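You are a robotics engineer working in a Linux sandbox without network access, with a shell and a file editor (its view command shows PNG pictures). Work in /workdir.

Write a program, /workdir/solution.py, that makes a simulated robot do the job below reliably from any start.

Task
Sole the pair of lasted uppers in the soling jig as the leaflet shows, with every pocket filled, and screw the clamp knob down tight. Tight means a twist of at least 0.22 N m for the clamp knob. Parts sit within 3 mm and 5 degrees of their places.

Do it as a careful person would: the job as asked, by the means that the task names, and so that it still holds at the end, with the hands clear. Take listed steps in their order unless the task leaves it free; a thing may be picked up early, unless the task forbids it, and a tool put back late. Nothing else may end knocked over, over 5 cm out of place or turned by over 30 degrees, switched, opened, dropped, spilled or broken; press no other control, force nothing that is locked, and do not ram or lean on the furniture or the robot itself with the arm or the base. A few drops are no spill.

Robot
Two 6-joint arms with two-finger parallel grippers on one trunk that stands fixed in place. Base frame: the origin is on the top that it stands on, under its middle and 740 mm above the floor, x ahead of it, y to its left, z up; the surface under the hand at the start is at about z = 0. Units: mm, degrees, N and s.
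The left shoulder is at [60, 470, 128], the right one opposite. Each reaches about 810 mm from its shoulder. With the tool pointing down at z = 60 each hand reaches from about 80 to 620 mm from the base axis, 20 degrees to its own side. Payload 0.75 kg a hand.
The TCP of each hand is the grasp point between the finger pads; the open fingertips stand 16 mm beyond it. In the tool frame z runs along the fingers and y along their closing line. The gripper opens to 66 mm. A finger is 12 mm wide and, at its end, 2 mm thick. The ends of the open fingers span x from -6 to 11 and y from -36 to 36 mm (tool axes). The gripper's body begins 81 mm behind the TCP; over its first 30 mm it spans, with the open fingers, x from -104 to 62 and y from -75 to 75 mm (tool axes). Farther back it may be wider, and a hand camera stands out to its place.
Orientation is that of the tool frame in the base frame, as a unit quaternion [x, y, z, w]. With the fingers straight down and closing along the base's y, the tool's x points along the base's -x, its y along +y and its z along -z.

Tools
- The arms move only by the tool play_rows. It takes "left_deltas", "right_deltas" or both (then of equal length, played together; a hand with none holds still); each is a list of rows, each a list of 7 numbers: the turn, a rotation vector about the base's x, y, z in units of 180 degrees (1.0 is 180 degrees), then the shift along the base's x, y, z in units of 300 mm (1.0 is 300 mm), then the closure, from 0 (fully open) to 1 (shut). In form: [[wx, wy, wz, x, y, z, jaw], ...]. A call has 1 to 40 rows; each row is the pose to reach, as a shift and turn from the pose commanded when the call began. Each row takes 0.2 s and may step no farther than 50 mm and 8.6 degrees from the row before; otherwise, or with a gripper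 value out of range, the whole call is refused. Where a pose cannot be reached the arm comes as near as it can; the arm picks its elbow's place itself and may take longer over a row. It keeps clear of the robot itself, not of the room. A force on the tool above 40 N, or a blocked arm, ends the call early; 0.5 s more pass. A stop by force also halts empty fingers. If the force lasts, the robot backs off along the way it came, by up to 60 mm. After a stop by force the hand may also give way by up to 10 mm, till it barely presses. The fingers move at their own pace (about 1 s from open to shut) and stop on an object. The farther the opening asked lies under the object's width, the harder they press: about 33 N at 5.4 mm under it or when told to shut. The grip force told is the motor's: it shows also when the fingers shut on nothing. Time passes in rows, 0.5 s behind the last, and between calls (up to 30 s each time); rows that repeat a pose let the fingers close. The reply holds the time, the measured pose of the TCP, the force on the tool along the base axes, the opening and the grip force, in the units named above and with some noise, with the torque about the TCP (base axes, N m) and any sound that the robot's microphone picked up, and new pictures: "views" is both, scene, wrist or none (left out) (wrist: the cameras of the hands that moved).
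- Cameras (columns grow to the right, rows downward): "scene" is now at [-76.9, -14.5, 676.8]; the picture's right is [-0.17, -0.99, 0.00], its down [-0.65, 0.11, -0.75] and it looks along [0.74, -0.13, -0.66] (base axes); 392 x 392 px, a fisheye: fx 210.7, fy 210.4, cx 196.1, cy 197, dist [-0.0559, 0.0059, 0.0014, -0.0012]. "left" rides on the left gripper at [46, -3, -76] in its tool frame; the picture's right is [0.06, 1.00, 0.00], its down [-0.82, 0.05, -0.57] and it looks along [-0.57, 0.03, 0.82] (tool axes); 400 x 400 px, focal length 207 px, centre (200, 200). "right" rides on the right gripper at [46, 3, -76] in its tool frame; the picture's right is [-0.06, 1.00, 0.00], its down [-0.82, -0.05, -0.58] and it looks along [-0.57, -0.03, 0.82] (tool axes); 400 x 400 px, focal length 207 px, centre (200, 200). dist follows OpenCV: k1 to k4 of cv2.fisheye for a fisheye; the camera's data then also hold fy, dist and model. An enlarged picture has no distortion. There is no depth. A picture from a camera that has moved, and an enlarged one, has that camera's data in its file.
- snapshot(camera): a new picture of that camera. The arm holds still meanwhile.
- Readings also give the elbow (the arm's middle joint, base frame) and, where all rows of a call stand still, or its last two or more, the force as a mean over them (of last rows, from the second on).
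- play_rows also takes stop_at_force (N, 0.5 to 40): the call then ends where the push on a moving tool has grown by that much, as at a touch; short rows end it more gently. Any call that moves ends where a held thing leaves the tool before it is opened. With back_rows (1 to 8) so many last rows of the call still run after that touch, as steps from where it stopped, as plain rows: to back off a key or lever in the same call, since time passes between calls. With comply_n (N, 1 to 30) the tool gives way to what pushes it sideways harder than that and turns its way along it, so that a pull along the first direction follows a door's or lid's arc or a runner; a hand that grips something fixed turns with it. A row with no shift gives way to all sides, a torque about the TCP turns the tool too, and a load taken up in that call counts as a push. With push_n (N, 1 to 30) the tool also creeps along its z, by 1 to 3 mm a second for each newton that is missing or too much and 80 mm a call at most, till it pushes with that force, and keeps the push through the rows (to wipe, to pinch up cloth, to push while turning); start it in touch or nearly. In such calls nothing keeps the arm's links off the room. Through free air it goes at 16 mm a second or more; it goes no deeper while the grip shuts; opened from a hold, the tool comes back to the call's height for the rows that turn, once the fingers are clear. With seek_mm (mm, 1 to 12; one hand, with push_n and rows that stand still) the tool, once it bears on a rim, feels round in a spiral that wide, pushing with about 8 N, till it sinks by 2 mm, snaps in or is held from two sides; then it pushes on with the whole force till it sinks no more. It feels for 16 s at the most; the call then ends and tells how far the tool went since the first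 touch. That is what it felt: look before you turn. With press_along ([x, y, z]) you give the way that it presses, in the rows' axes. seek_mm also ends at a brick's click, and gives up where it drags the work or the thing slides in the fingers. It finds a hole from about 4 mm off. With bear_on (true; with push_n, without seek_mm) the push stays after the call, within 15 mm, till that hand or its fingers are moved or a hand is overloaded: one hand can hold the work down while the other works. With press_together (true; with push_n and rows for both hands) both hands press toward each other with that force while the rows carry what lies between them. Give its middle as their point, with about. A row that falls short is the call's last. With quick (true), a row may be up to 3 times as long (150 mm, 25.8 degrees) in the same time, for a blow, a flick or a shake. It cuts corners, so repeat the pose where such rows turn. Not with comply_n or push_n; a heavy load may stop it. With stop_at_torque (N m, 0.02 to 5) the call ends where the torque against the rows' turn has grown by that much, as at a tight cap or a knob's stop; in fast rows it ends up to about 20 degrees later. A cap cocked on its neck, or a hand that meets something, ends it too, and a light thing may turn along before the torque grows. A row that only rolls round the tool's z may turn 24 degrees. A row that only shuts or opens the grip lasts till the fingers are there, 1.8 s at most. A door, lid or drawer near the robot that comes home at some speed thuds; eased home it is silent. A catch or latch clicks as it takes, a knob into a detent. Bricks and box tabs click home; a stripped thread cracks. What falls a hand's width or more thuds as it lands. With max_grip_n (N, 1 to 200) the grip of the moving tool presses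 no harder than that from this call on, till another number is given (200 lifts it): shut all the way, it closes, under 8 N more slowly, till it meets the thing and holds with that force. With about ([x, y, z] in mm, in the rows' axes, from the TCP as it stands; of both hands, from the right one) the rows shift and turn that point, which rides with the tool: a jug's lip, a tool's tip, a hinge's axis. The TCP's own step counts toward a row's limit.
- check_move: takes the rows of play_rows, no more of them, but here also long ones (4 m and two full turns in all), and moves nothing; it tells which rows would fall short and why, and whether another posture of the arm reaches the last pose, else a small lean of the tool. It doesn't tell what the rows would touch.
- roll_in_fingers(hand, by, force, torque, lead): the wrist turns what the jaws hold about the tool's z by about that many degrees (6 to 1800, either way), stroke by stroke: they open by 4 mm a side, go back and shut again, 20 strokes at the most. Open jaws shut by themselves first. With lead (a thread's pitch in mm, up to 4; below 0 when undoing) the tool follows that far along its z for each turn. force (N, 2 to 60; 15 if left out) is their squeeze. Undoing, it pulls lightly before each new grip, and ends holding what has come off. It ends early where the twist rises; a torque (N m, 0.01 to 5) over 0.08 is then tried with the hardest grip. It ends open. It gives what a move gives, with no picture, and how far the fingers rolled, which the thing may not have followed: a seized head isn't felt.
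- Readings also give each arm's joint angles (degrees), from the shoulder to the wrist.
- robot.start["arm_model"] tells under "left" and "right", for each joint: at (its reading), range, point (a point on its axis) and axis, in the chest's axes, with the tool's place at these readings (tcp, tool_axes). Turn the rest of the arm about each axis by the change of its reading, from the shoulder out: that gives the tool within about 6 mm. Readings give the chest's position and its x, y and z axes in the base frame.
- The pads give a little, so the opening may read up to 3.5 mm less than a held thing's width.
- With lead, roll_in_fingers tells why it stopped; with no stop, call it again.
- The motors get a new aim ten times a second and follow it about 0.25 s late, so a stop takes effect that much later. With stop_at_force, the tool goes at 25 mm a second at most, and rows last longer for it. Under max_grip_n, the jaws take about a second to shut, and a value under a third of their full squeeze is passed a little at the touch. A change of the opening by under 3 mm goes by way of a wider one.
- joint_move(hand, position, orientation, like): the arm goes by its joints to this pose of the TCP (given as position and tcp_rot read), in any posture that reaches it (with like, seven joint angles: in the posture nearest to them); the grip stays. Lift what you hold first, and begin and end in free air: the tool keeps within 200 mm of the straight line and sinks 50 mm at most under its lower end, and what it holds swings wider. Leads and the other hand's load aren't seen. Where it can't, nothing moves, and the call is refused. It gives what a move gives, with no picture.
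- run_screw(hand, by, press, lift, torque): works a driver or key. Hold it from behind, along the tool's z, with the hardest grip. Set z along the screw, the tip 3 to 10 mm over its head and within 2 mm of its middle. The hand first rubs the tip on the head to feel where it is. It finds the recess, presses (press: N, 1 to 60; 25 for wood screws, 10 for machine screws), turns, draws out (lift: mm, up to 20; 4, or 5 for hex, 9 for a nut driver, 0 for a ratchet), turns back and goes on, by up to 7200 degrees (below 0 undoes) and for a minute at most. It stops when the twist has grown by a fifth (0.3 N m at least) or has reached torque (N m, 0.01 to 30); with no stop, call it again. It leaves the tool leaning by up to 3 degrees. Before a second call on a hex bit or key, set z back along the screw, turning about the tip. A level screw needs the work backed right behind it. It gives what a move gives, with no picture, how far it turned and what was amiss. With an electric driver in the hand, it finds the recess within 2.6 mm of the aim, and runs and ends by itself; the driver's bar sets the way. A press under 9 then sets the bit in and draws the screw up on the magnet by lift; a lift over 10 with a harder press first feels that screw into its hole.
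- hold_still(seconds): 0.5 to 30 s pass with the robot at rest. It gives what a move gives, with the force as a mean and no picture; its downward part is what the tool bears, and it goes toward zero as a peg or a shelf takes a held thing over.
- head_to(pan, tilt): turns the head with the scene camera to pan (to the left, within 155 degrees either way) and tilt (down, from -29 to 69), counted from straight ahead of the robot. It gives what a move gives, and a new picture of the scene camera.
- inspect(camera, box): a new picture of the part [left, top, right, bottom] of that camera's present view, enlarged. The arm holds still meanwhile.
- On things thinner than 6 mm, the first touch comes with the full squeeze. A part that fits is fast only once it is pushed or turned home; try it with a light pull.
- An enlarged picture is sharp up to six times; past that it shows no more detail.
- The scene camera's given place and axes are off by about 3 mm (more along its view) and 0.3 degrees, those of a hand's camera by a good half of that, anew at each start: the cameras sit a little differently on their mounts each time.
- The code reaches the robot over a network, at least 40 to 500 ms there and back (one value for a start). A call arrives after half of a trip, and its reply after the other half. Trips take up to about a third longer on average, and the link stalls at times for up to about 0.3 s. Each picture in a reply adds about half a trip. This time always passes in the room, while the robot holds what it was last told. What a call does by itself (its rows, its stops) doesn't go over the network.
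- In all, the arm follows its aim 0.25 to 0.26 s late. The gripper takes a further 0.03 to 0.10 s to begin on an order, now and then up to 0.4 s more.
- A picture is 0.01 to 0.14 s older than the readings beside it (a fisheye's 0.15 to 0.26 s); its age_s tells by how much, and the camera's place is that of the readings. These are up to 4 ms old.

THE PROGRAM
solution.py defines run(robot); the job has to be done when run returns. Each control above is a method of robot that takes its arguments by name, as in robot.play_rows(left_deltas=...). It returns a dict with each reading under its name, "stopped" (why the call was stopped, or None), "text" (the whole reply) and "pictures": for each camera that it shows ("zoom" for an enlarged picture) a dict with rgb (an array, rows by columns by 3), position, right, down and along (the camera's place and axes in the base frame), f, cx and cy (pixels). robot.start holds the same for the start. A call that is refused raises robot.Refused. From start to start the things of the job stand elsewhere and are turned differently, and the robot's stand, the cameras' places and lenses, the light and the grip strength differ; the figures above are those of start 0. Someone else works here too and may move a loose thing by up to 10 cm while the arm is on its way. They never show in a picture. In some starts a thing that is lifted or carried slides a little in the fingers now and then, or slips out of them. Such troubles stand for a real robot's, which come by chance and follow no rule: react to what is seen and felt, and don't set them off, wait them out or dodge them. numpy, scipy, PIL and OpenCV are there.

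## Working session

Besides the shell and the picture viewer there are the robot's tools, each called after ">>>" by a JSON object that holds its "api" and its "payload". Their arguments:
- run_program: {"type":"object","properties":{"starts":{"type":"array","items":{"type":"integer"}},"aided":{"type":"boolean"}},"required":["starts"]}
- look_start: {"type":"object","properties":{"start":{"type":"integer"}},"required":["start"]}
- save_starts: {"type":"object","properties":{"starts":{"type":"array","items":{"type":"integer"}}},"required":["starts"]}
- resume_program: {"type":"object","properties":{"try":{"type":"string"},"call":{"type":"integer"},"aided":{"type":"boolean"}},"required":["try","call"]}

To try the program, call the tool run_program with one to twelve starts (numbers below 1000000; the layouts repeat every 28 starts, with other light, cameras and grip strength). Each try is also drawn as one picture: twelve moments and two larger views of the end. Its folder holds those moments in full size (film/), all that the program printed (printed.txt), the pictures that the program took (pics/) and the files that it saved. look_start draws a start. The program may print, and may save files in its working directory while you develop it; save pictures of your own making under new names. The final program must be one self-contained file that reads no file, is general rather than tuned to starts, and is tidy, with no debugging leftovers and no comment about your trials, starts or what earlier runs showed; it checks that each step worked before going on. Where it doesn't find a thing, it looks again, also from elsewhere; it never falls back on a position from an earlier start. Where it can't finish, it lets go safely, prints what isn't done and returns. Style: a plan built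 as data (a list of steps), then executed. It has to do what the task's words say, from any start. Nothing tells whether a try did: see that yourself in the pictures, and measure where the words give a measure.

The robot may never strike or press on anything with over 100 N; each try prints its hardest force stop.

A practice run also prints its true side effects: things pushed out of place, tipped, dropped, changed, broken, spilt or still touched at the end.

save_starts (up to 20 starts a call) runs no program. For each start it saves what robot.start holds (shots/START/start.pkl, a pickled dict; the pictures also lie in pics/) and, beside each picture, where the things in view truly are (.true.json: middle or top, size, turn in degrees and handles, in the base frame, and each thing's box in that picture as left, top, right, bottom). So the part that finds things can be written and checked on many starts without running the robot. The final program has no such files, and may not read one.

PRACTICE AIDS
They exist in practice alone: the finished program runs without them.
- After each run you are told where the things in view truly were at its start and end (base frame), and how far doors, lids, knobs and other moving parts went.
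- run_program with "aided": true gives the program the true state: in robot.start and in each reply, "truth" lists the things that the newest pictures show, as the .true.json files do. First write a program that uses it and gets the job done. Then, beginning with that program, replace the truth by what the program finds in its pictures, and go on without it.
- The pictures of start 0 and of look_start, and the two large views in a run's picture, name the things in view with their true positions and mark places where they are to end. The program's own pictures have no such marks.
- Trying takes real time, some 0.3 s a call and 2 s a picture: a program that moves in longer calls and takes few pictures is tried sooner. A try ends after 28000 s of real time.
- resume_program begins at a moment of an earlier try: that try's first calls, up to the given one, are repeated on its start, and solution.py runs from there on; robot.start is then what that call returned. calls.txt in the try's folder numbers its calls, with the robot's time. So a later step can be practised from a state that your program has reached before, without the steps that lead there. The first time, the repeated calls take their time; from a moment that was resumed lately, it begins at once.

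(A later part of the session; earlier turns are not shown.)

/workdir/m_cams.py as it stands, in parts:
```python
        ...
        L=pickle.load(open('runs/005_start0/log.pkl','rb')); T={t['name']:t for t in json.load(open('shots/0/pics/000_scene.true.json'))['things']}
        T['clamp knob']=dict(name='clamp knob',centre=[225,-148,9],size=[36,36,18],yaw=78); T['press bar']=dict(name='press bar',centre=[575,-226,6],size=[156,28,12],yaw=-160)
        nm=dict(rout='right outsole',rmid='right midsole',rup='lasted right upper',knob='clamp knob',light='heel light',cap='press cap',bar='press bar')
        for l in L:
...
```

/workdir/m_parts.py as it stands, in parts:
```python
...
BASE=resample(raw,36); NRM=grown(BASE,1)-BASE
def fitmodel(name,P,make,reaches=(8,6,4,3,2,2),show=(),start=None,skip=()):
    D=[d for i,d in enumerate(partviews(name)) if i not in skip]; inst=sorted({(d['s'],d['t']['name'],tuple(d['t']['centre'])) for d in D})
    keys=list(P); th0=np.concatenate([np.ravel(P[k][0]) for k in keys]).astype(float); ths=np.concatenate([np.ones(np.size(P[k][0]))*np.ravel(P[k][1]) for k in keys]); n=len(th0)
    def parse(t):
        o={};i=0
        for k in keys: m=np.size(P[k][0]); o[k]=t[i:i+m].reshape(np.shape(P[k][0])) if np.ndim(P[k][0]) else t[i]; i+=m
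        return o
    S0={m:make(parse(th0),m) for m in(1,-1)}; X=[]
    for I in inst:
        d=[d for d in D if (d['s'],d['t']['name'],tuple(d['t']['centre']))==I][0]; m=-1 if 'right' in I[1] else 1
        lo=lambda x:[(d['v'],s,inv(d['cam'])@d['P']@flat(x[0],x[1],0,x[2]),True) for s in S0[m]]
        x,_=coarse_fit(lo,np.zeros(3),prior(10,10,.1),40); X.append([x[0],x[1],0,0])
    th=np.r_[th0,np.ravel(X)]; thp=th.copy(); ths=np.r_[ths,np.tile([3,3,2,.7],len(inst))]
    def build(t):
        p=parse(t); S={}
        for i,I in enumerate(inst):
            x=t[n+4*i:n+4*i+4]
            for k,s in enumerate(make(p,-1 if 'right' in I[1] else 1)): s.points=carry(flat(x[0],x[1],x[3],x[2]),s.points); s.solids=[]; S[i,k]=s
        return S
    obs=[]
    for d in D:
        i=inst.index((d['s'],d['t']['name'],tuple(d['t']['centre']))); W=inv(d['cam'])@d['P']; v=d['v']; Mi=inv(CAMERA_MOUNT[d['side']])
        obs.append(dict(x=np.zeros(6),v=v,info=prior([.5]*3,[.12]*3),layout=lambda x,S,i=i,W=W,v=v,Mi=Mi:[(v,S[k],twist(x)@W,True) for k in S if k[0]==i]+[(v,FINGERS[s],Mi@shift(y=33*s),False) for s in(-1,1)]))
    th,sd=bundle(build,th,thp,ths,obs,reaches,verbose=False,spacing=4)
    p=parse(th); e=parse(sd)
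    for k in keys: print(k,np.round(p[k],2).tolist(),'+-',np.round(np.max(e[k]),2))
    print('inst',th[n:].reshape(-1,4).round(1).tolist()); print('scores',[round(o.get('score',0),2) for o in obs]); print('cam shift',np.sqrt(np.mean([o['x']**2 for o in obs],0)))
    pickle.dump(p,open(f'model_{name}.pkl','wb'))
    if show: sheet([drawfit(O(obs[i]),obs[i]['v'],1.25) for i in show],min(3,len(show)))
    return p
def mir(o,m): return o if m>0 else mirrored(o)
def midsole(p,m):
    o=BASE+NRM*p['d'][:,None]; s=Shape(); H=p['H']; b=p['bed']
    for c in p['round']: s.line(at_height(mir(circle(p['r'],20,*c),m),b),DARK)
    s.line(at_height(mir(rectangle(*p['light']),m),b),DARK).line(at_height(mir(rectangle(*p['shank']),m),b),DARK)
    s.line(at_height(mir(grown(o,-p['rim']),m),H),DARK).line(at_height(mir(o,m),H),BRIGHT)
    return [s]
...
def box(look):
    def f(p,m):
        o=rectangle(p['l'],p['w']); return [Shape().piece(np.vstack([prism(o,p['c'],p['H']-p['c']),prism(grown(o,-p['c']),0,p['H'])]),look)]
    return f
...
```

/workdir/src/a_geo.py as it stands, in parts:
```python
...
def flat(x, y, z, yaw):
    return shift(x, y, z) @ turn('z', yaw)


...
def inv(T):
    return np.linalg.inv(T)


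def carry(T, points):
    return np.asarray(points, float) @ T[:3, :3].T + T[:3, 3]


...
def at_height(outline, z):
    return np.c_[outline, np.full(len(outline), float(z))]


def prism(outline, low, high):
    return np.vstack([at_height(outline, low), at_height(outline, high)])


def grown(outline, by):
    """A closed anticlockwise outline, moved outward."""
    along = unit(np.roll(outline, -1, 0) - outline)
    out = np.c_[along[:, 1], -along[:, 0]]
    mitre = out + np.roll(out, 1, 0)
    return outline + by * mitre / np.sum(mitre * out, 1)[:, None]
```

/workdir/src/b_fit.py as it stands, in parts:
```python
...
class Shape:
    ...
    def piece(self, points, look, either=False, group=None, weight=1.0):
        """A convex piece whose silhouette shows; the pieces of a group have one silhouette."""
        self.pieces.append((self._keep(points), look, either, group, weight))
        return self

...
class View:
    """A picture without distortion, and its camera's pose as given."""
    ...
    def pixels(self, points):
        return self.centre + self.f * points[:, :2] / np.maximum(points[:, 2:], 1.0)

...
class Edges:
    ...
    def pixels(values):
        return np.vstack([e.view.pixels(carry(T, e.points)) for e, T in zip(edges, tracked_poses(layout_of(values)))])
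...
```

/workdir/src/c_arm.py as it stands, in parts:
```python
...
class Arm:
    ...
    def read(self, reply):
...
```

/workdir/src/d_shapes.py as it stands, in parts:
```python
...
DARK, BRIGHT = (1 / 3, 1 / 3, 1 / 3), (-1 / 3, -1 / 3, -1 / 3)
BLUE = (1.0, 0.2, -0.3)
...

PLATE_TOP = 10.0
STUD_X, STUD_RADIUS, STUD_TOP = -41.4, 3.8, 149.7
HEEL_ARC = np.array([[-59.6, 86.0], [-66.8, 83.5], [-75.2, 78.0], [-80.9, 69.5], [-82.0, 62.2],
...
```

View /tmp/m.png

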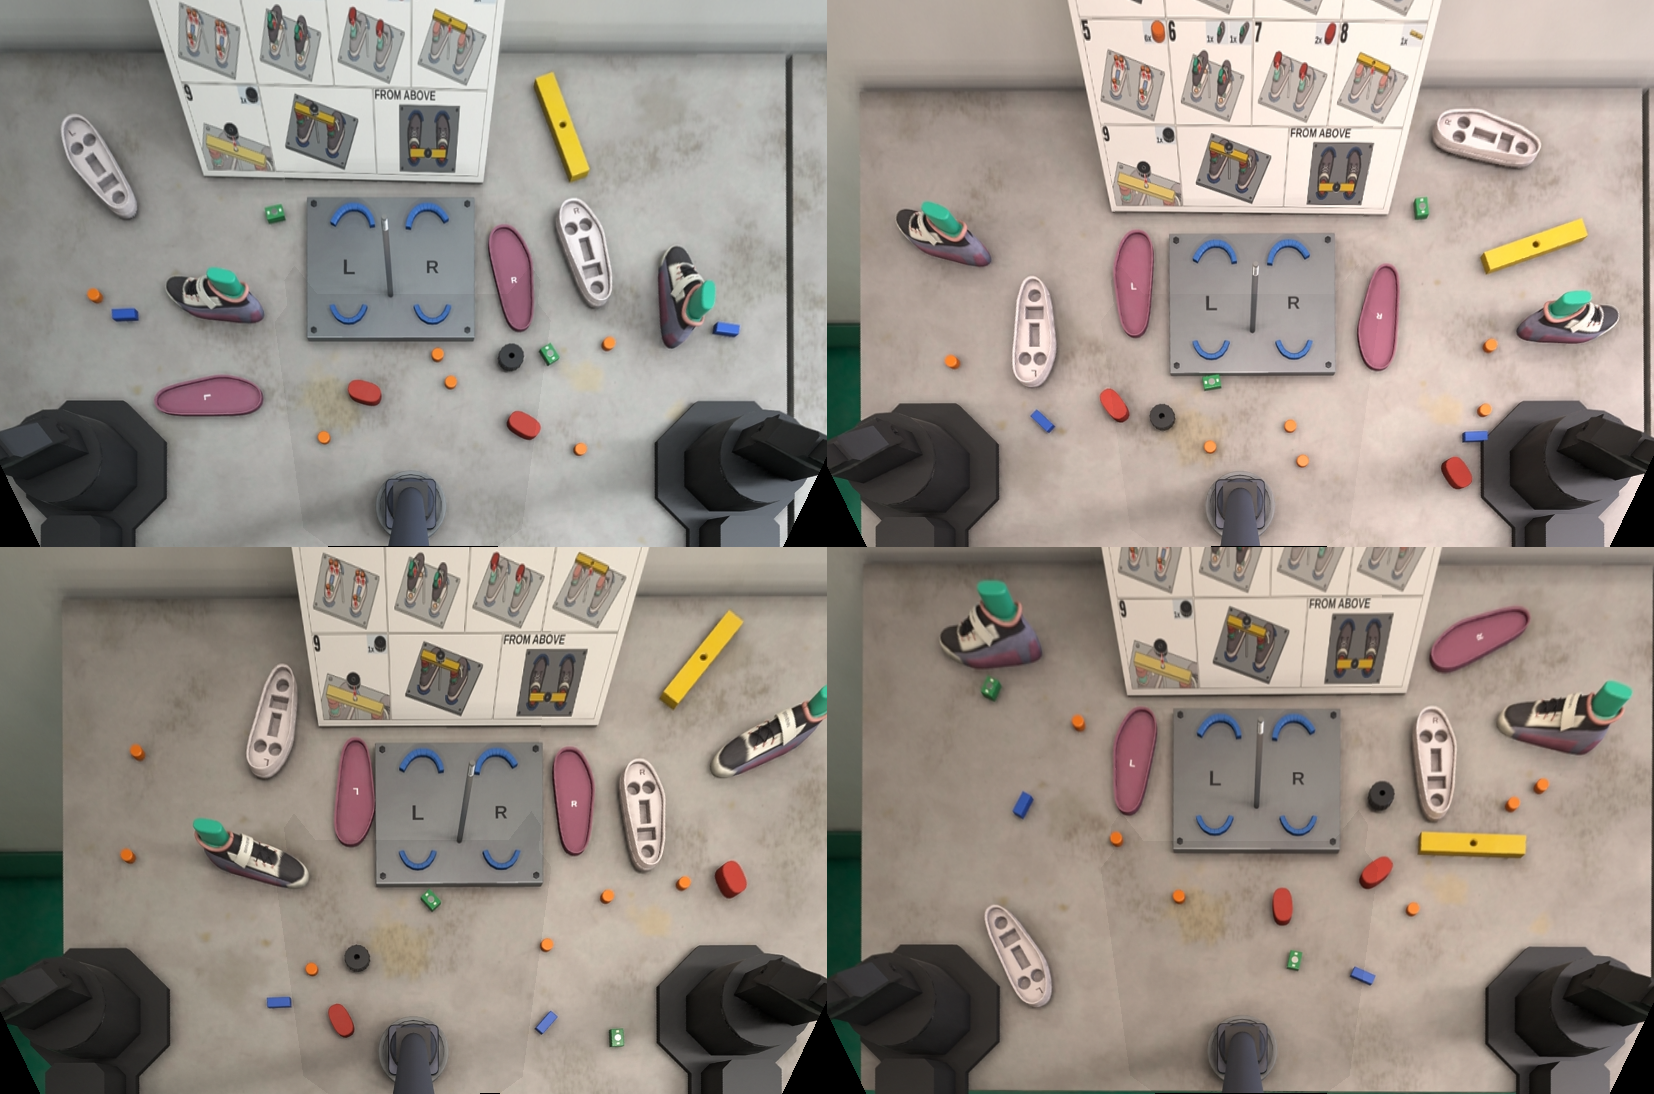

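```bash
cd /workdir && cat > a.py <<'E'
exec(open('dev.py').read())
from collections import defaultdict
R=defaultdict(list)
for s in(0,3,5,10,11,13,14,17):
    D=pickle.load(open(f'runs/012_start{s}/log.pkl','rb')); V=[View(p) for p in D['pics']]; white=np.median(np.vstack([v.rgb[::4,::4].reshape(-1,3) for v in V]),0); print(s,white,len(D['truth']))
    for t in D['truth']:
        n=t['name'].replace('left ','').replace('right ','')
        if abs(t['centre'][1])>600 or 'leaflet' in n: continue
        P=flat(*t['centre'][:2],t['size'][2],t['yaw']); o={'lasted upper':[-45,0,0],'outsole':[30,0,-5],'midsole':[0,17,-6],'press bar':[40,0,0],'clamp knob':[10,0,0],'heel light':[0,0,-5]}.get(n,[0,0,0])
        p=carry(P,[o]); v=max(V,key=lambda v:-np.abs(v.pixels(carry(inv(v.given),p))-196).max()); u=v.pixels(carry(inv(v.given),p))[0].astype(int)
        r=7 if n=='heel light' else 2
        c=np.log((v.rgb[u[1]-r:u[1]+r+1,u[0]-r:u[0]+r+1].reshape(-1,3)+8)/(white+8)); c=c[np.argsort(-np.ptp(c,axis=1))[:12]].mean(0); R[n].append([c.max(),c[0]-c[1],c[2]-c[1]])
for n,a in R.items(): a=np.array(a); print('%-14s'%n,'min',a.min(0),'med',np.median(a,0),'max',a.max(0))
E
python a.py
```

```text
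0 [157. 156. 152.] 19
3 [154. 144. 129.] 20
5 [213. 189. 167.] 17
10 [185. 170. 160.] 22
11 [150. 140. 129.] 19
13 [158. 142. 128.] 18
14 [171. 160. 153.] 17
17 [153. 155. 151.] 20
outsole        min [-0.04  0.38  0.2 ] med [0.04 0.41 0.22] max [0.13 0.44 0.23]
midsole        min [ 0.12 -0.12  0.02] med [0.34 0.01 0.03] max [0.5  0.03 0.12]
lasted upper   min [-0.   -1.2  -0.15] med [ 0.24 -1.1  -0.13] max [ 0.35 -0.35 -0.06]
cushion pad    min [ 0.06  0.12 -1.17] med [ 0.36  0.48 -0.74] max [ 0.51  0.63 -0.35]
heel light     min [-0.57 -0.96 -0.5 ] med [-0.06 -0.85 -0.43] max [ 0.08 -0.61 -0.38]
arch shank     min [ 0.16 -0.52  0.53] med [ 0.26 -0.44  0.64] max [ 0.42 -0.28  0.69]
press cap      min [ 0.05  0.81 -0.11] med [ 0.16  0.85 -0.08] max [ 0.29  0.89 -0.08]
press bar      min [ 0.31  0.05 -1.25] med [ 0.39  0.12 -1.19] max [ 0.44  0.13 -0.98]
clamp knob     min [-0.84 -0.06  0.03] med [-0.82 -0.05  0.05] max [-0.73 -0.03  0.09]
```

```bash
cd /workdir && sed -i 's/^PLATE_TOP = 10.0/PLATE_TOP = 12.0/; s/-41.4, 3.8, 149.7/-41.4, 3.8, 151.7/' src/d_shapes.py && python m_cams.py | grep -v / | tail -1 && sed -i 's/np.tile(\[3,3,2,.7\]/np.tile([3,3,2,1.5]/; s/round(o.get(.score.,0),2)/round(float(o.get("score",0)),2)/' m_parts.py && cat > a.py <<'E'
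exec(open('m_parts.py').read().split("if __name__")[0])
fitmodel('light',dict(l=(18,1),w=(26,1),H=(10,.01),c=(.7,.5)),box(GREEN),(14,8,4,2,2))
fitmodel('shank',dict(l=(34,1),w=(14,1),H=(10,.01),c=(.7,.5)),box(BLUE),(14,8,4,2,2))
fitmodel('pad',dict(r=(9,1),H=(10,.01),c=(.7,.5)),pad,(14,8,4,2,2))
fitmodel('cap',dict(l=(49,1),w=(28,1),e=(2.8,1),H=(18,.01),c=(.7,.5)),cap,(14,8,4,2,2))
pm=pickle.load(open('model_midsole.pkl','rb'))
def mid2(p,m):
    s=midsole(p,m)[0]; o=BASE+NRM*p['d'][:,None]
    s.piece(np.vstack([prism(mir(o,m),p['sh'],p['H']),at_height(mir(grown(o,-p['fo']),m),p['low'])]),DARK,True,weight=.3); return [s]
fitmodel('midsole',dict(d=(pm['d'],1.),H=(22.8,.01),bed=(17,3),rim=(3,1),r=(9.5,1),sh=(6,2),fo=(3,1),low=(0,2),round=([[-53.95,0],[40.1,8.1],[40.1,-14.1]],[.01,.01,1,1,1,1]),light=([19.2,27,-28,0],1),shank=([35,15,4.8,0],[1,1,1,.01])),mid2,show=(3,8,9,11,16,17))
E
python a.py
```

```text
122
l 17.79 +- 0.03
w 25.73 +- 0.05
H 10.0 +- 0.01
c 0.73 +- 0.02
inst [[5.3, -1.3, -0.3, -0.6], [-1.5, 2.8, -0.6, 0.9]]
scores [0.95, 0.8, 0.79, 0.96, 0.66, 0.72, 0.98, 0.82, 0.95, 0.21, 0.6, 0.72, 0.63, 0.84]
cam shift [0.39 0.31 0.39 0.07 0.08 0.06]
l 33.83 +- 0.05
w 13.9 +- 0.02
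H 10.0 +- 0.01
c 0.44 +- 0.02
inst [[6.0, 1.6, 0.6, 1.6], [-2.0, 4.5, -0.2, 1.9]]
scores [0.66, 0.68, 0.72, 0.78, 0.88, 0.64, 0.99, 0.96, 0.59, 0.95, 0.84, 0.96]
cam shift [0.39 0.72 1.02 0.13 0.11 0.06]
r 8.93 +- 0.02
H 10.0 +- 0.01
c 1.04 +- 0.02
inst [[1.3, 4.7, 0.4, -0.9], [1.5, 3.8, -0.2, 2.4]]
scores [0.98, 0.9, 0.93, 0.87, 0.91, 0.93, 0.97, 0.9, 0.92, 0.87, 0.88, 0.89]
cam shift [0.14 0.35 0.31 0.05 0.03 0.02]
l 48.62 +- 0.07
w 28.29 +- 0.05
e 2.67 +- 0.01
H 18.0 +- 0.01
c 1.55 +- 0.04
inst [[3.4, 3.9, -0.1, 0.3], [1.6, 2.6, -0.9, 1.7]]
scores [0.94, 0.93, 0.96, 0.93, 0.95, 0.94, 0.92, 0.93, 0.92, 0.88, 0.88, 0.83, 0.93, 0.94]
cam shift [0.41 0.37 0.35 0.07 0.09 0.06]
d [1.5, 2.14, 2.86, 2.39, 1.94, 1.41, 0.95, 0.71, 0.3, -0.05, -0.57, -0.65, 0.11, 0.51, 0.83, 0.64, 0.87, 1.35, 2.03, 2.57, 2.93, 2.77, 2.03, 1.31, 0.36, 0.08, 0.08, 0.07, 0.46, 1.06, 1.66, 2.63, 2.32, 1.5, 0.98, 0.79] +- 0.15
H 22.8 +- 0.01
bed 16.97 +- 0.03
rim 3.17 +- 0.02
r 9.55 +- 0.02
sh 6.61 +- 0.07
fo 3.0 +- 1.0
low 0.0 +- 2.0
round [[-53.95, 0.0], [40.17, 8.16], [40.17, -14.11]] +- 0.09
light [19.13, 26.92, -28.08, 0.0] +- 0.06
shank [34.92, 15.02, 4.79, -0.0] +- 0.07
inst [[1.9, 7.3, -0.4, -0.7], [-1.7, 3.5, 0.3, -2.4], [-3.0, -0.7, -0.5, -1.2]]
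scores [0.92, 0.74, 0.69, 0.68, 0.68, 0.7, 0.88, 0.75, 0.7, 0.68, 0.79, 0.73, 0.87, 0.71, 0.82, 0.7, 0.66, 0.6, 0.74, 0.6]
cam shift [0.35 0.26 0.33 0.07 0.1  0.11]
```

View /tmp/m.png

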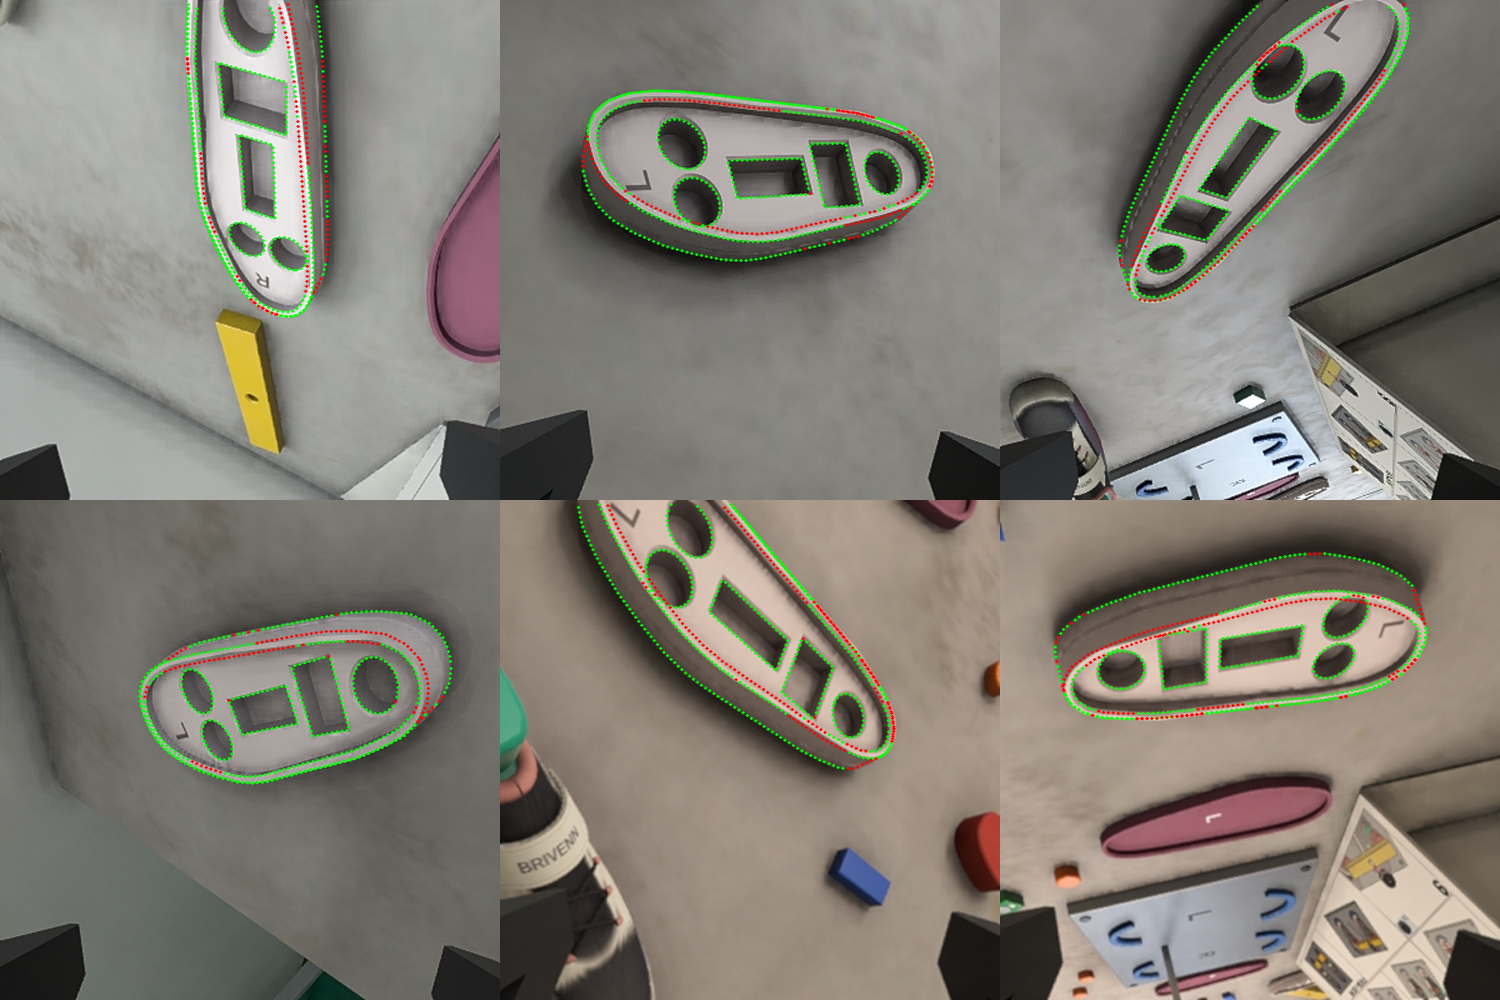

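```bash
cd /workdir && ls && wc -l src/*.py *.py && cat mk.py && cat src/a_geo.py
```

```text
a.py
armobs.pkl
dev.py
explib.py
jigobs.pkl
jigobs2.pkl
kin.py
m_arm.py
m_cams.py
m_finger.py
m_fric.py
m_jig.py
m_jig2.py
m_jig3.py
m_parts.py
m_upper.py
mk.py
model_bar.pkl
model_cap.pkl
model_knob.pkl
model_light.pkl
model_midsole.pkl
model_outsole.pkl
model_pad.pkl
model_shank.pkl
model_upper.pkl
mont.py
partviews.pkl
pics
runs
shots
solution.py
src
start0
t_cal.py
t_col.py
t_fric.py
t_prec.py
t_sur.py
    88 src/a_geo.py
   308 src/b_fit.py
   213 src/c_arm.py
    49 src/d_shapes.py
    10 a.py
    76 dev.py
    35 explib.py
    22 kin.py
    31 m_arm.py
    33 m_cams.py
    30 m_finger.py
    20 m_fric.py
    68 m_jig.py
    17 m_jig2.py
    21 m_jig3.py
    76 m_parts.py
    20 m_upper.py
     5 mk.py
    14 mont.py
   723 solution.py
    49 t_cal.py
    34 t_col.py
    20 t_fric.py
    19 t_prec.py
    12 t_sur.py
  1993 total
import sys,glob
# mk.py [extra file] -> solution.py from src/*.py
s=''.join(open(f).read() for f in sorted(glob.glob('src/*.py')))
for e in sys.argv[1:]: s+='\n\n'+open(e).read()
open('solution.py','w').write(s); compile(s,'solution.py','exec'); print(len(s.splitlines()),'lines')
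import cv2
import numpy as np
from scipy.spatial import ConvexHull
from scipy.spatial.transform import Rotation


# ---------------------------------------------------------------- geometry (mm; poses are 4 x 4)

def pose(p=(0, 0, 0), R=None):
    T = np.eye(4)
    T[:3, 3] = p
    if R is not None:
        T[:3, :3] = R
    return T


def turn(axis, degrees):
    c, s = np.cos(np.radians(degrees)), np.sin(np.radians(degrees))
    i, j = {'x': (1, 2), 'y': (2, 0), 'z': (0, 1)}[axis]
    T = np.eye(4)
    T[i, i], T[i, j], T[j, i], T[j, j] = c, -s, s, c
    return T


def shift(x=0.0, y=0.0, z=0.0):
    return pose((x, y, z))


def flat(x, y, z, yaw):
    return shift(x, y, z) @ turn('z', yaw)


def twist(v):
    """The pose of a shift (mm) and a rotation vector (degrees)."""
    return pose(v[:3], cv2.Rodrigues(np.radians(np.asarray(v[3:6], float)))[0])


def untwist(T):
    return np.r_[T[:3, 3], Rotation.from_matrix(T[:3, :3]).as_rotvec(degrees=True)]


def inv(T):
    return np.linalg.inv(T)


def carry(T, points):
    return np.asarray(points, float) @ T[:3, :3].T + T[:3, 3]


def yaw_of(T):
    return np.degrees(np.arctan2(T[1, 0], T[0, 0]))


def wrap(degrees, period=360.0):
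    return (degrees + period / 2) % period - period / 2


def norm(v):
    return np.linalg.norm(v, axis=-1)


def unit(v):
    return v / (norm(v)[..., None] + 1e-12)


def circle(radius, count=24, x=0.0, y=0.0):
    a = np.arange(count) * 2 * np.pi / count
    return np.c_[x + radius * np.cos(a), y + radius * np.sin(a)]


def rectangle(length, width, x=0.0, y=0.0):
    return np.array([[1, -1], [1, 1], [-1, 1], [-1, -1]]) * [length / 2, width / 2] + [x, y]


def at_height(outline, z):
    return np.c_[outline, np.full(len(outline), float(z))]


def prism(outline, low, high):
    return np.vstack([at_height(outline, low), at_height(outline, high)])


def grown(outline, by):
    """A closed anticlockwise outline, moved outward."""
    along = unit(np.roll(outline, -1, 0) - outline)
    out = np.c_[along[:, 1], -along[:, 0]]
    mitre = out + np.roll(out, 1, 0)
    return outline + by * mitre / np.sum(mitre * out, 1)[:, None]
```

```bash
cd /workdir && cat src/b_fit.py
```

```text
# ---------------------------------------------------------------- fitting shapes to the edges in pictures

class Shape:
    """Corner points, with the convex pieces, marked lines and solids that are made of them.

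    A look is a colour weighting that rises from the inside of an edge to its outside.
    """

    def __init__(self, margin=1.5):
        self.margin = margin
        self.points = np.zeros((0, 3))
        self.pieces, self.lines, self.solids = [], [], []

    def _keep(self, points):
        first = len(self.points)
        self.points = np.vstack([self.points, points])
        return np.arange(first, len(self.points))

    def piece(self, points, look, either=False, group=None, weight=1.0):
        """A convex piece whose silhouette shows; the pieces of a group have one silhouette."""
        self.pieces.append((self._keep(points), look, either, group, weight))
        return self

    def line(self, points, look, either=False, weight=1.0, closed=True):
        """An edge that runs anticlockwise round its inside; a closed one shows only from above."""
        index = self._keep(points)
        self.lines.append((np.r_[index, index[0]] if closed else index, look, either, weight))
        return self

    def solid(self, points):
        """A convex body that hides what lies behind it."""
        self.solids.append(np.unique(ConvexHull(points).equations.round(4), axis=0))
        return self


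class View:
    """A picture without distortion, and its camera's pose as given."""

    def __init__(self, picture):
        self.rgb = picture['rgb'].astype(np.float32)
        self.f = float(picture['f'])
        self.centre = np.array([picture['cx'], picture['cy']], float) - 0.5
        axes = np.array([picture['right'], picture['down'], picture['along']]).T
        self.given = pose(picture['position'], Rotation.from_matrix(axes).as_matrix())
        self.size = np.array(self.rgb.shape[1::-1])

    def pixels(self, points):
        return self.centre + self.f * points[:, :2] / np.maximum(points[:, 2:], 1.0)

    def rays(self, pixels):
        return np.c_[(np.atleast_2d(pixels) - self.centre) / self.f, np.ones(len(np.atleast_2d(pixels)))]

    def colours(self, pixels):
        maps = pixels.astype(np.float32).reshape(len(pixels), -1, 2)
        found = cv2.remap(self.rgb, maps, None, cv2.INTER_LINEAR, borderMode=cv2.BORDER_REPLICATE)
        return found.reshape(*pixels.shape[:-1], 3)


def hidden(points, shape, T, margin):
    """Which points (camera frame) lie behind the solids of a shape at T."""
    back = inv(T)
    eye, ends = back[:3, 3], carry(back, points)
    result = np.zeros(len(points), bool)
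    for planes in shape.solids:
        start = planes[:, :3] @ eye + planes[:, 3] - margin
        rate = (ends - eye) @ planes[:, :3].T
        meet = -start / np.where(np.abs(rate) < 1e-9, 1e-9, rate)
        enter = np.where(rate < 0, meet, 0).max(1)
        leave = np.where(rate >= 0, meet, 1).min(1)
        result |= np.maximum(enter, 0) < np.minimum(leave, 1)
    return result


class Edges:
    """Sample points on the edges that a shape at T (camera frame) shows in a view."""

    def __init__(self, view, shape, T, covers, spacing=4.0):
        seen = carry(T, shape.points)
        flat_points = view.pixels(seen)
        spans, unions = [], {}
        for index, look, either, group, weight in shape.pieces:
            if seen[index, 2].min() < 12:
                continue
            ring = index[cv2.convexHull(flat_points[index].astype(np.float32), returnPoints=False).ravel()]
            spans.append((np.r_[ring, ring[0]], 1.0, look, either, group, weight))
            if group:
                mask = unions.setdefault(group, np.zeros(view.size[::-1], np.uint8))
                cv2.fillConvexPoly(mask, np.round(flat_points[ring] * 16).astype(np.int32), 1, shift=4)
        eye_height = inv(T)[2, 3]
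        for index, look, either, weight in shape.lines:
            if index[0] != index[-1] or eye_height > shape.points[index, 2].max():
                spans.append((index, -1.0, look, either, None, weight))
        parts = [self._sample(view, seen, flat_points, span, unions, spacing) for span in spans]
        table = np.vstack(parts) if parts else np.zeros((0, 12))
        first, second, share = table[:, 0].astype(int), table[:, 1].astype(int), table[:, 2:3]
        points = seen[first] * (1 - share) + seen[second] * share
        keep = np.ones(len(table), bool)
        for other, where, margin in covers:
            keep &= ~hidden(points, other, where, margin)
        table = table[keep]
        self.first, self.second, self.share = first[keep], second[keep], share[keep]
        self.pixels, self.normals, self.looks = table[:, 3:5], table[:, 5:7], table[:, 7:10]
        self.either, self.weights = table[:, 10] > 0, table[:, 11]
        self.view, self.points = view, self.among(shape.points)

    @staticmethod
    def _sample(view, seen, flat_points, span, unions, spacing):
        ring, side, look, either, group, weight = span
        a, b = ring[:-1], ring[1:]
        ahead = (seen[a, 2] > 12) & (seen[b, 2] > 12)
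        a, b = a[ahead], b[ahead]
        step = flat_points[b] - flat_points[a]
        lengths = norm(step)
        ends = np.cumsum(lengths)
        if not len(ends) or ends[-1] < 2 * spacing:
            return np.zeros((0, 12))
        marks = np.arange(spacing / 2, ends[-1], spacing)
        k = np.searchsorted(ends, marks)
        t = 1 - (ends[k] - marks) / np.maximum(lengths[k], 1e-9)
        pixels = flat_points[a[k]] + t[:, None] * step[k]
        normals = side * unit(np.c_[step[k, 1], -step[k, 0]])
        share = t * seen[a[k], 2] / (t * seen[a[k], 2] + (1 - t) * seen[b[k], 2])
        table = np.c_[a[k], b[k], share, pixels, normals, np.tile([*look, either, weight], (len(k), 1))]
        table = table[np.all((pixels > 3) & (pixels < view.size - 4), 1)]
        if group:
            beyond = np.round(table[:, 3:5] + 2.0 * table[:, 5:7]).astype(int)
            table = table[unions[group][beyond[:, 1], beyond[:, 0]] == 0]
        return table

    def __len__(self):
        return len(self.pixels)

    def among(self, points):
        return points[self.first] * (1 - self.share) + points[self.second] * self.share

    def offsets(self, T, points=None):
        """How far the samples have moved outward, in pixels, if the shape is at T."""
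        moved = self.view.pixels(carry(T, self.points if points is None else points))
        return np.sum((moved - self.pixels) * self.normals, 1)

    def scan(self, reach):
        """Find the candidate edges along each sample's normal: their offsets and strengths."""
        steps = np.arange(-reach - 2, reach + 3.0)
        across = np.c_[-self.normals[:, 1], self.normals[:, 0]]
        grid = self.pixels[:, None] + steps[:, None] * self.normals[:, None]
        colours = sum(self.view.colours(grid + side * across[:, None]) for side in (-1, 0, 1)) / 3
        value = np.einsum('nsc,nc->ns', colours, self.looks)
        slope = value[:, 2:] - value[:, :-2]
        slope = np.where(self.either[:, None], np.abs(slope), slope)
        left, mid, right = slope[:, :-2], slope[:, 1:-1], slope[:, 2:]
        peak = (mid > left) & (mid >= right)
        self.found = steps[2:-2] + np.where(peak, (right - left) / np.maximum(4 * mid - 2 * left - 2 * right, 1e-6), 0)
        level = colours.max(2)
        contrast = mid / (np.maximum(level[:, 4:], level[:, :-4]) + 30)
        self.strength = np.where(peak, np.clip((contrast - 0.02) / 0.12, 0, 1) + 0.3 * np.clip(contrast, 0, 1), 0)

    def choose(self, offsets, spread):
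        """The likeliest candidate for each sample, and how much it counts."""
        score = self.strength * np.exp(-0.5 * ((self.found - offsets[:, None]) / spread) ** 2)
        best = score.argmax(1)
        rows = np.arange(len(best))
        return self.found[rows, best], np.minimum(score[rows, best], 1.0)

    def vote(self, reach):
        """The shift of the whole pattern within the picture that meets the most edges, and its score."""
        pad = reach + 2
        smooth = cv2.GaussianBlur(self.view.rgb, (0, 0), 1.3)
        level = cv2.dilate(smooth.max(2), np.ones((5, 5), np.uint8))[..., None] + 30
        slopes = [np.pad(np.gradient(smooth, axis=a) / level, ((pad, pad), (pad, pad), (0, 0))) for a in (1, 0)]
        total = np.zeros((2 * reach + 1,) * 2)
        for (u, v), n, look, either in zip(np.round(self.pixels).astype(int) + pad, self.normals, self.looks, self.either):
            window = np.s_[v - reach:v + reach + 1, u - reach:u + reach + 1]
            slope = (n[0] * slopes[0][window] + n[1] * slopes[1][window]) @ look
            total += np.tanh((np.abs(slope) * 0.6 if either else np.maximum(slope, 0)) / 0.05)
        v, u = np.unravel_index(total.argmax(), total.shape)
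        return np.array([u - reach, v - reach], float), total.max() / max(len(self), 1)


def edges_in(layout, spacing=4.0):
    """The edges of every tracked shape. A layout lists (view, shape, pose in the camera frame, tracked)."""
    return [Edges(view, shape, T, [(s, W, s.margin) for v, s, W, _ in layout if v is view and s is not shape], spacing)
            for view, shape, T, tracked in layout if tracked]


def tracked_poses(layout):
    return [T for _, _, T, tracked in layout if tracked]


def linearise(layout_of, x, edges):
    """The change of each sample's pixel position with the unknowns."""
    def pixels(values):
        return np.vstack([e.view.pixels(carry(T, e.points)) for e, T in zip(edges, tracked_poses(layout_of(values)))])
    base = pixels(x)
    return np.stack([(pixels(x + step) - base) / 0.01 for step in 0.01 * np.eye(len(x))], 2)


def coarse_fit(layout_of, x, information, reach):
    """Move the unknowns so that the first tracked shape lies where its pattern fits best."""
    edges = edges_in(layout_of(x), 6.0)[:1]
    if len(edges[0]) < 6:
        return x, 0.0
    offset, score = edges[0].vote(reach)
    J = linearise(layout_of, x, edges).reshape(-1, len(x))
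    weight = 10.0 / len(edges[0])
    wanted = np.tile(offset, len(edges[0]))
    return x + np.linalg.solve(weight * J.T @ J + information, weight * J.T @ wanted), score


class Fit:
    """The unknowns that lay the tracked shapes on their edges, given a prior round zero."""

    NOISE = 1.0

    def __init__(self, layout_of, x, information, reaches=(8, 4, 2)):
        for reach in reaches:
            edges = edges_in(layout_of(x))
            J = np.einsum('nk,nkj->nj', np.vstack([e.normals for e in edges]), linearise(layout_of, x, edges))
            cuts = np.cumsum([len(e) for e in edges])[:-1]
            trust = np.concatenate([e.weights for e in edges]) / self.NOISE ** 2
            step = np.zeros(len(x))
            for e in edges:
                if len(e):
                    e.scan(reach + 1)
            for spread in np.geomspace(reach * 0.6, max(0.7, reach * 0.2), 6):
                picks = [e.choose(o, spread) if len(e) else (o, o) for e, o in zip(edges, np.split(J @ step, cuts))]
                found, weight = (np.concatenate(column) for column in zip(*picks))
                weighted = J.T * (weight * trust / max(1.0, spread))
                step = np.linalg.solve(weighted @ J + information, weighted @ found - information @ x)
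            x = x + step
        self.x, self.edges, self.picks = x, edges, picks
        self.evidence = weighted @ J
        self.covariance = np.linalg.inv(self.evidence + information)
        self.counts = [len(e) for e in edges]
        self.scores = [float(np.average(w, weights=e.weights)) if len(e) else 0.0 for e, (_, w) in zip(edges, picks)]


def prior(*deviations):
    return np.diag(1.0 / np.square(np.concatenate([np.atleast_1d(d) for d in deviations]).astype(float)))


class Belief:
    """Named groups of unknowns with one joint Gaussian estimate."""

    def __init__(self):
        self.mean, self.covariance, self.index = np.zeros(0), np.zeros((0, 0)), {}

    def __getitem__(self, name):
        return self.mean[self.index[name]]

    def reset(self, name, deviations):
        if name not in self.index:
            self.index[name] = np.arange(len(self.mean), len(self.mean) + len(deviations))
            self.mean = np.pad(self.mean, (0, len(deviations)))
            self.covariance = np.pad(self.covariance, (0, len(deviations)))
        self.fade(name, 0.0, deviations)

    def fade(self, name, kept, deviations):
        """Let a group forget what it knew, down to the kept share."""
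        i = self.index[name]
        self.mean[i] *= kept
        self.covariance[i] *= kept
        self.covariance[:, i] *= kept
        self.covariance[i, i] += (1 - kept ** 2) * np.square(deviations)

    def loosen(self, name, deviations):
        i = self.index[name]
        self.covariance[i, i] += np.square(deviations)

    def deviation(self, name):
        return np.sqrt(np.diag(self.covariance)[self.index[name]])

    def fit(self, names, layout_from, reaches=(8, 4, 2), search=0, guesses=({},)):
        """Fit these groups to pictures; layout_from takes their values. The belief stays as it is.

        Each guess maps (group, place) to a first offset; the best of the fits that begin there is given.
        """
        index = np.concatenate([self.index[n] for n in names])
        known = {n: self.mean[i] for n, i in self.index.items()}
        cuts = np.cumsum([len(self.index[n]) for n in names])[:-1]
        information = np.linalg.inv(self.covariance[np.ix_(index, index)])

        def values(x):
            return {**known, **dict(zip(names, np.split(self.mean[index] + x, cuts)))}

        def layout_of(x):
            return layout_from(values(x))

        def fit_from(guess):
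            x = np.zeros(len(index))
            for (name, place), offset in guess.items():
                x[index == self.index[name][place]] = offset
            if search:
                x, _ = coarse_fit(layout_of, x, information, search)
            fit = Fit(layout_of, x, information, reaches)
            fit.index, fit.information, fit.values = index, information, values(fit.x)
            fit.surprise = float(np.sqrt(fit.x @ information @ fit.x))
            return fit

        return max(map(fit_from, guesses), key=lambda fit: np.dot(fit.scores, fit.counts) - fit.surprise ** 2 / 8)

    def accept(self, fit):
        gain = self.covariance[:, fit.index] @ fit.information
        self.mean = self.mean + gain @ fit.x
        change = self.covariance[np.ix_(fit.index, fit.index)] - fit.covariance
        self.covariance = self.covariance - gain @ change @ gain.T
        self.covariance = (self.covariance + self.covariance.T) / 2
```

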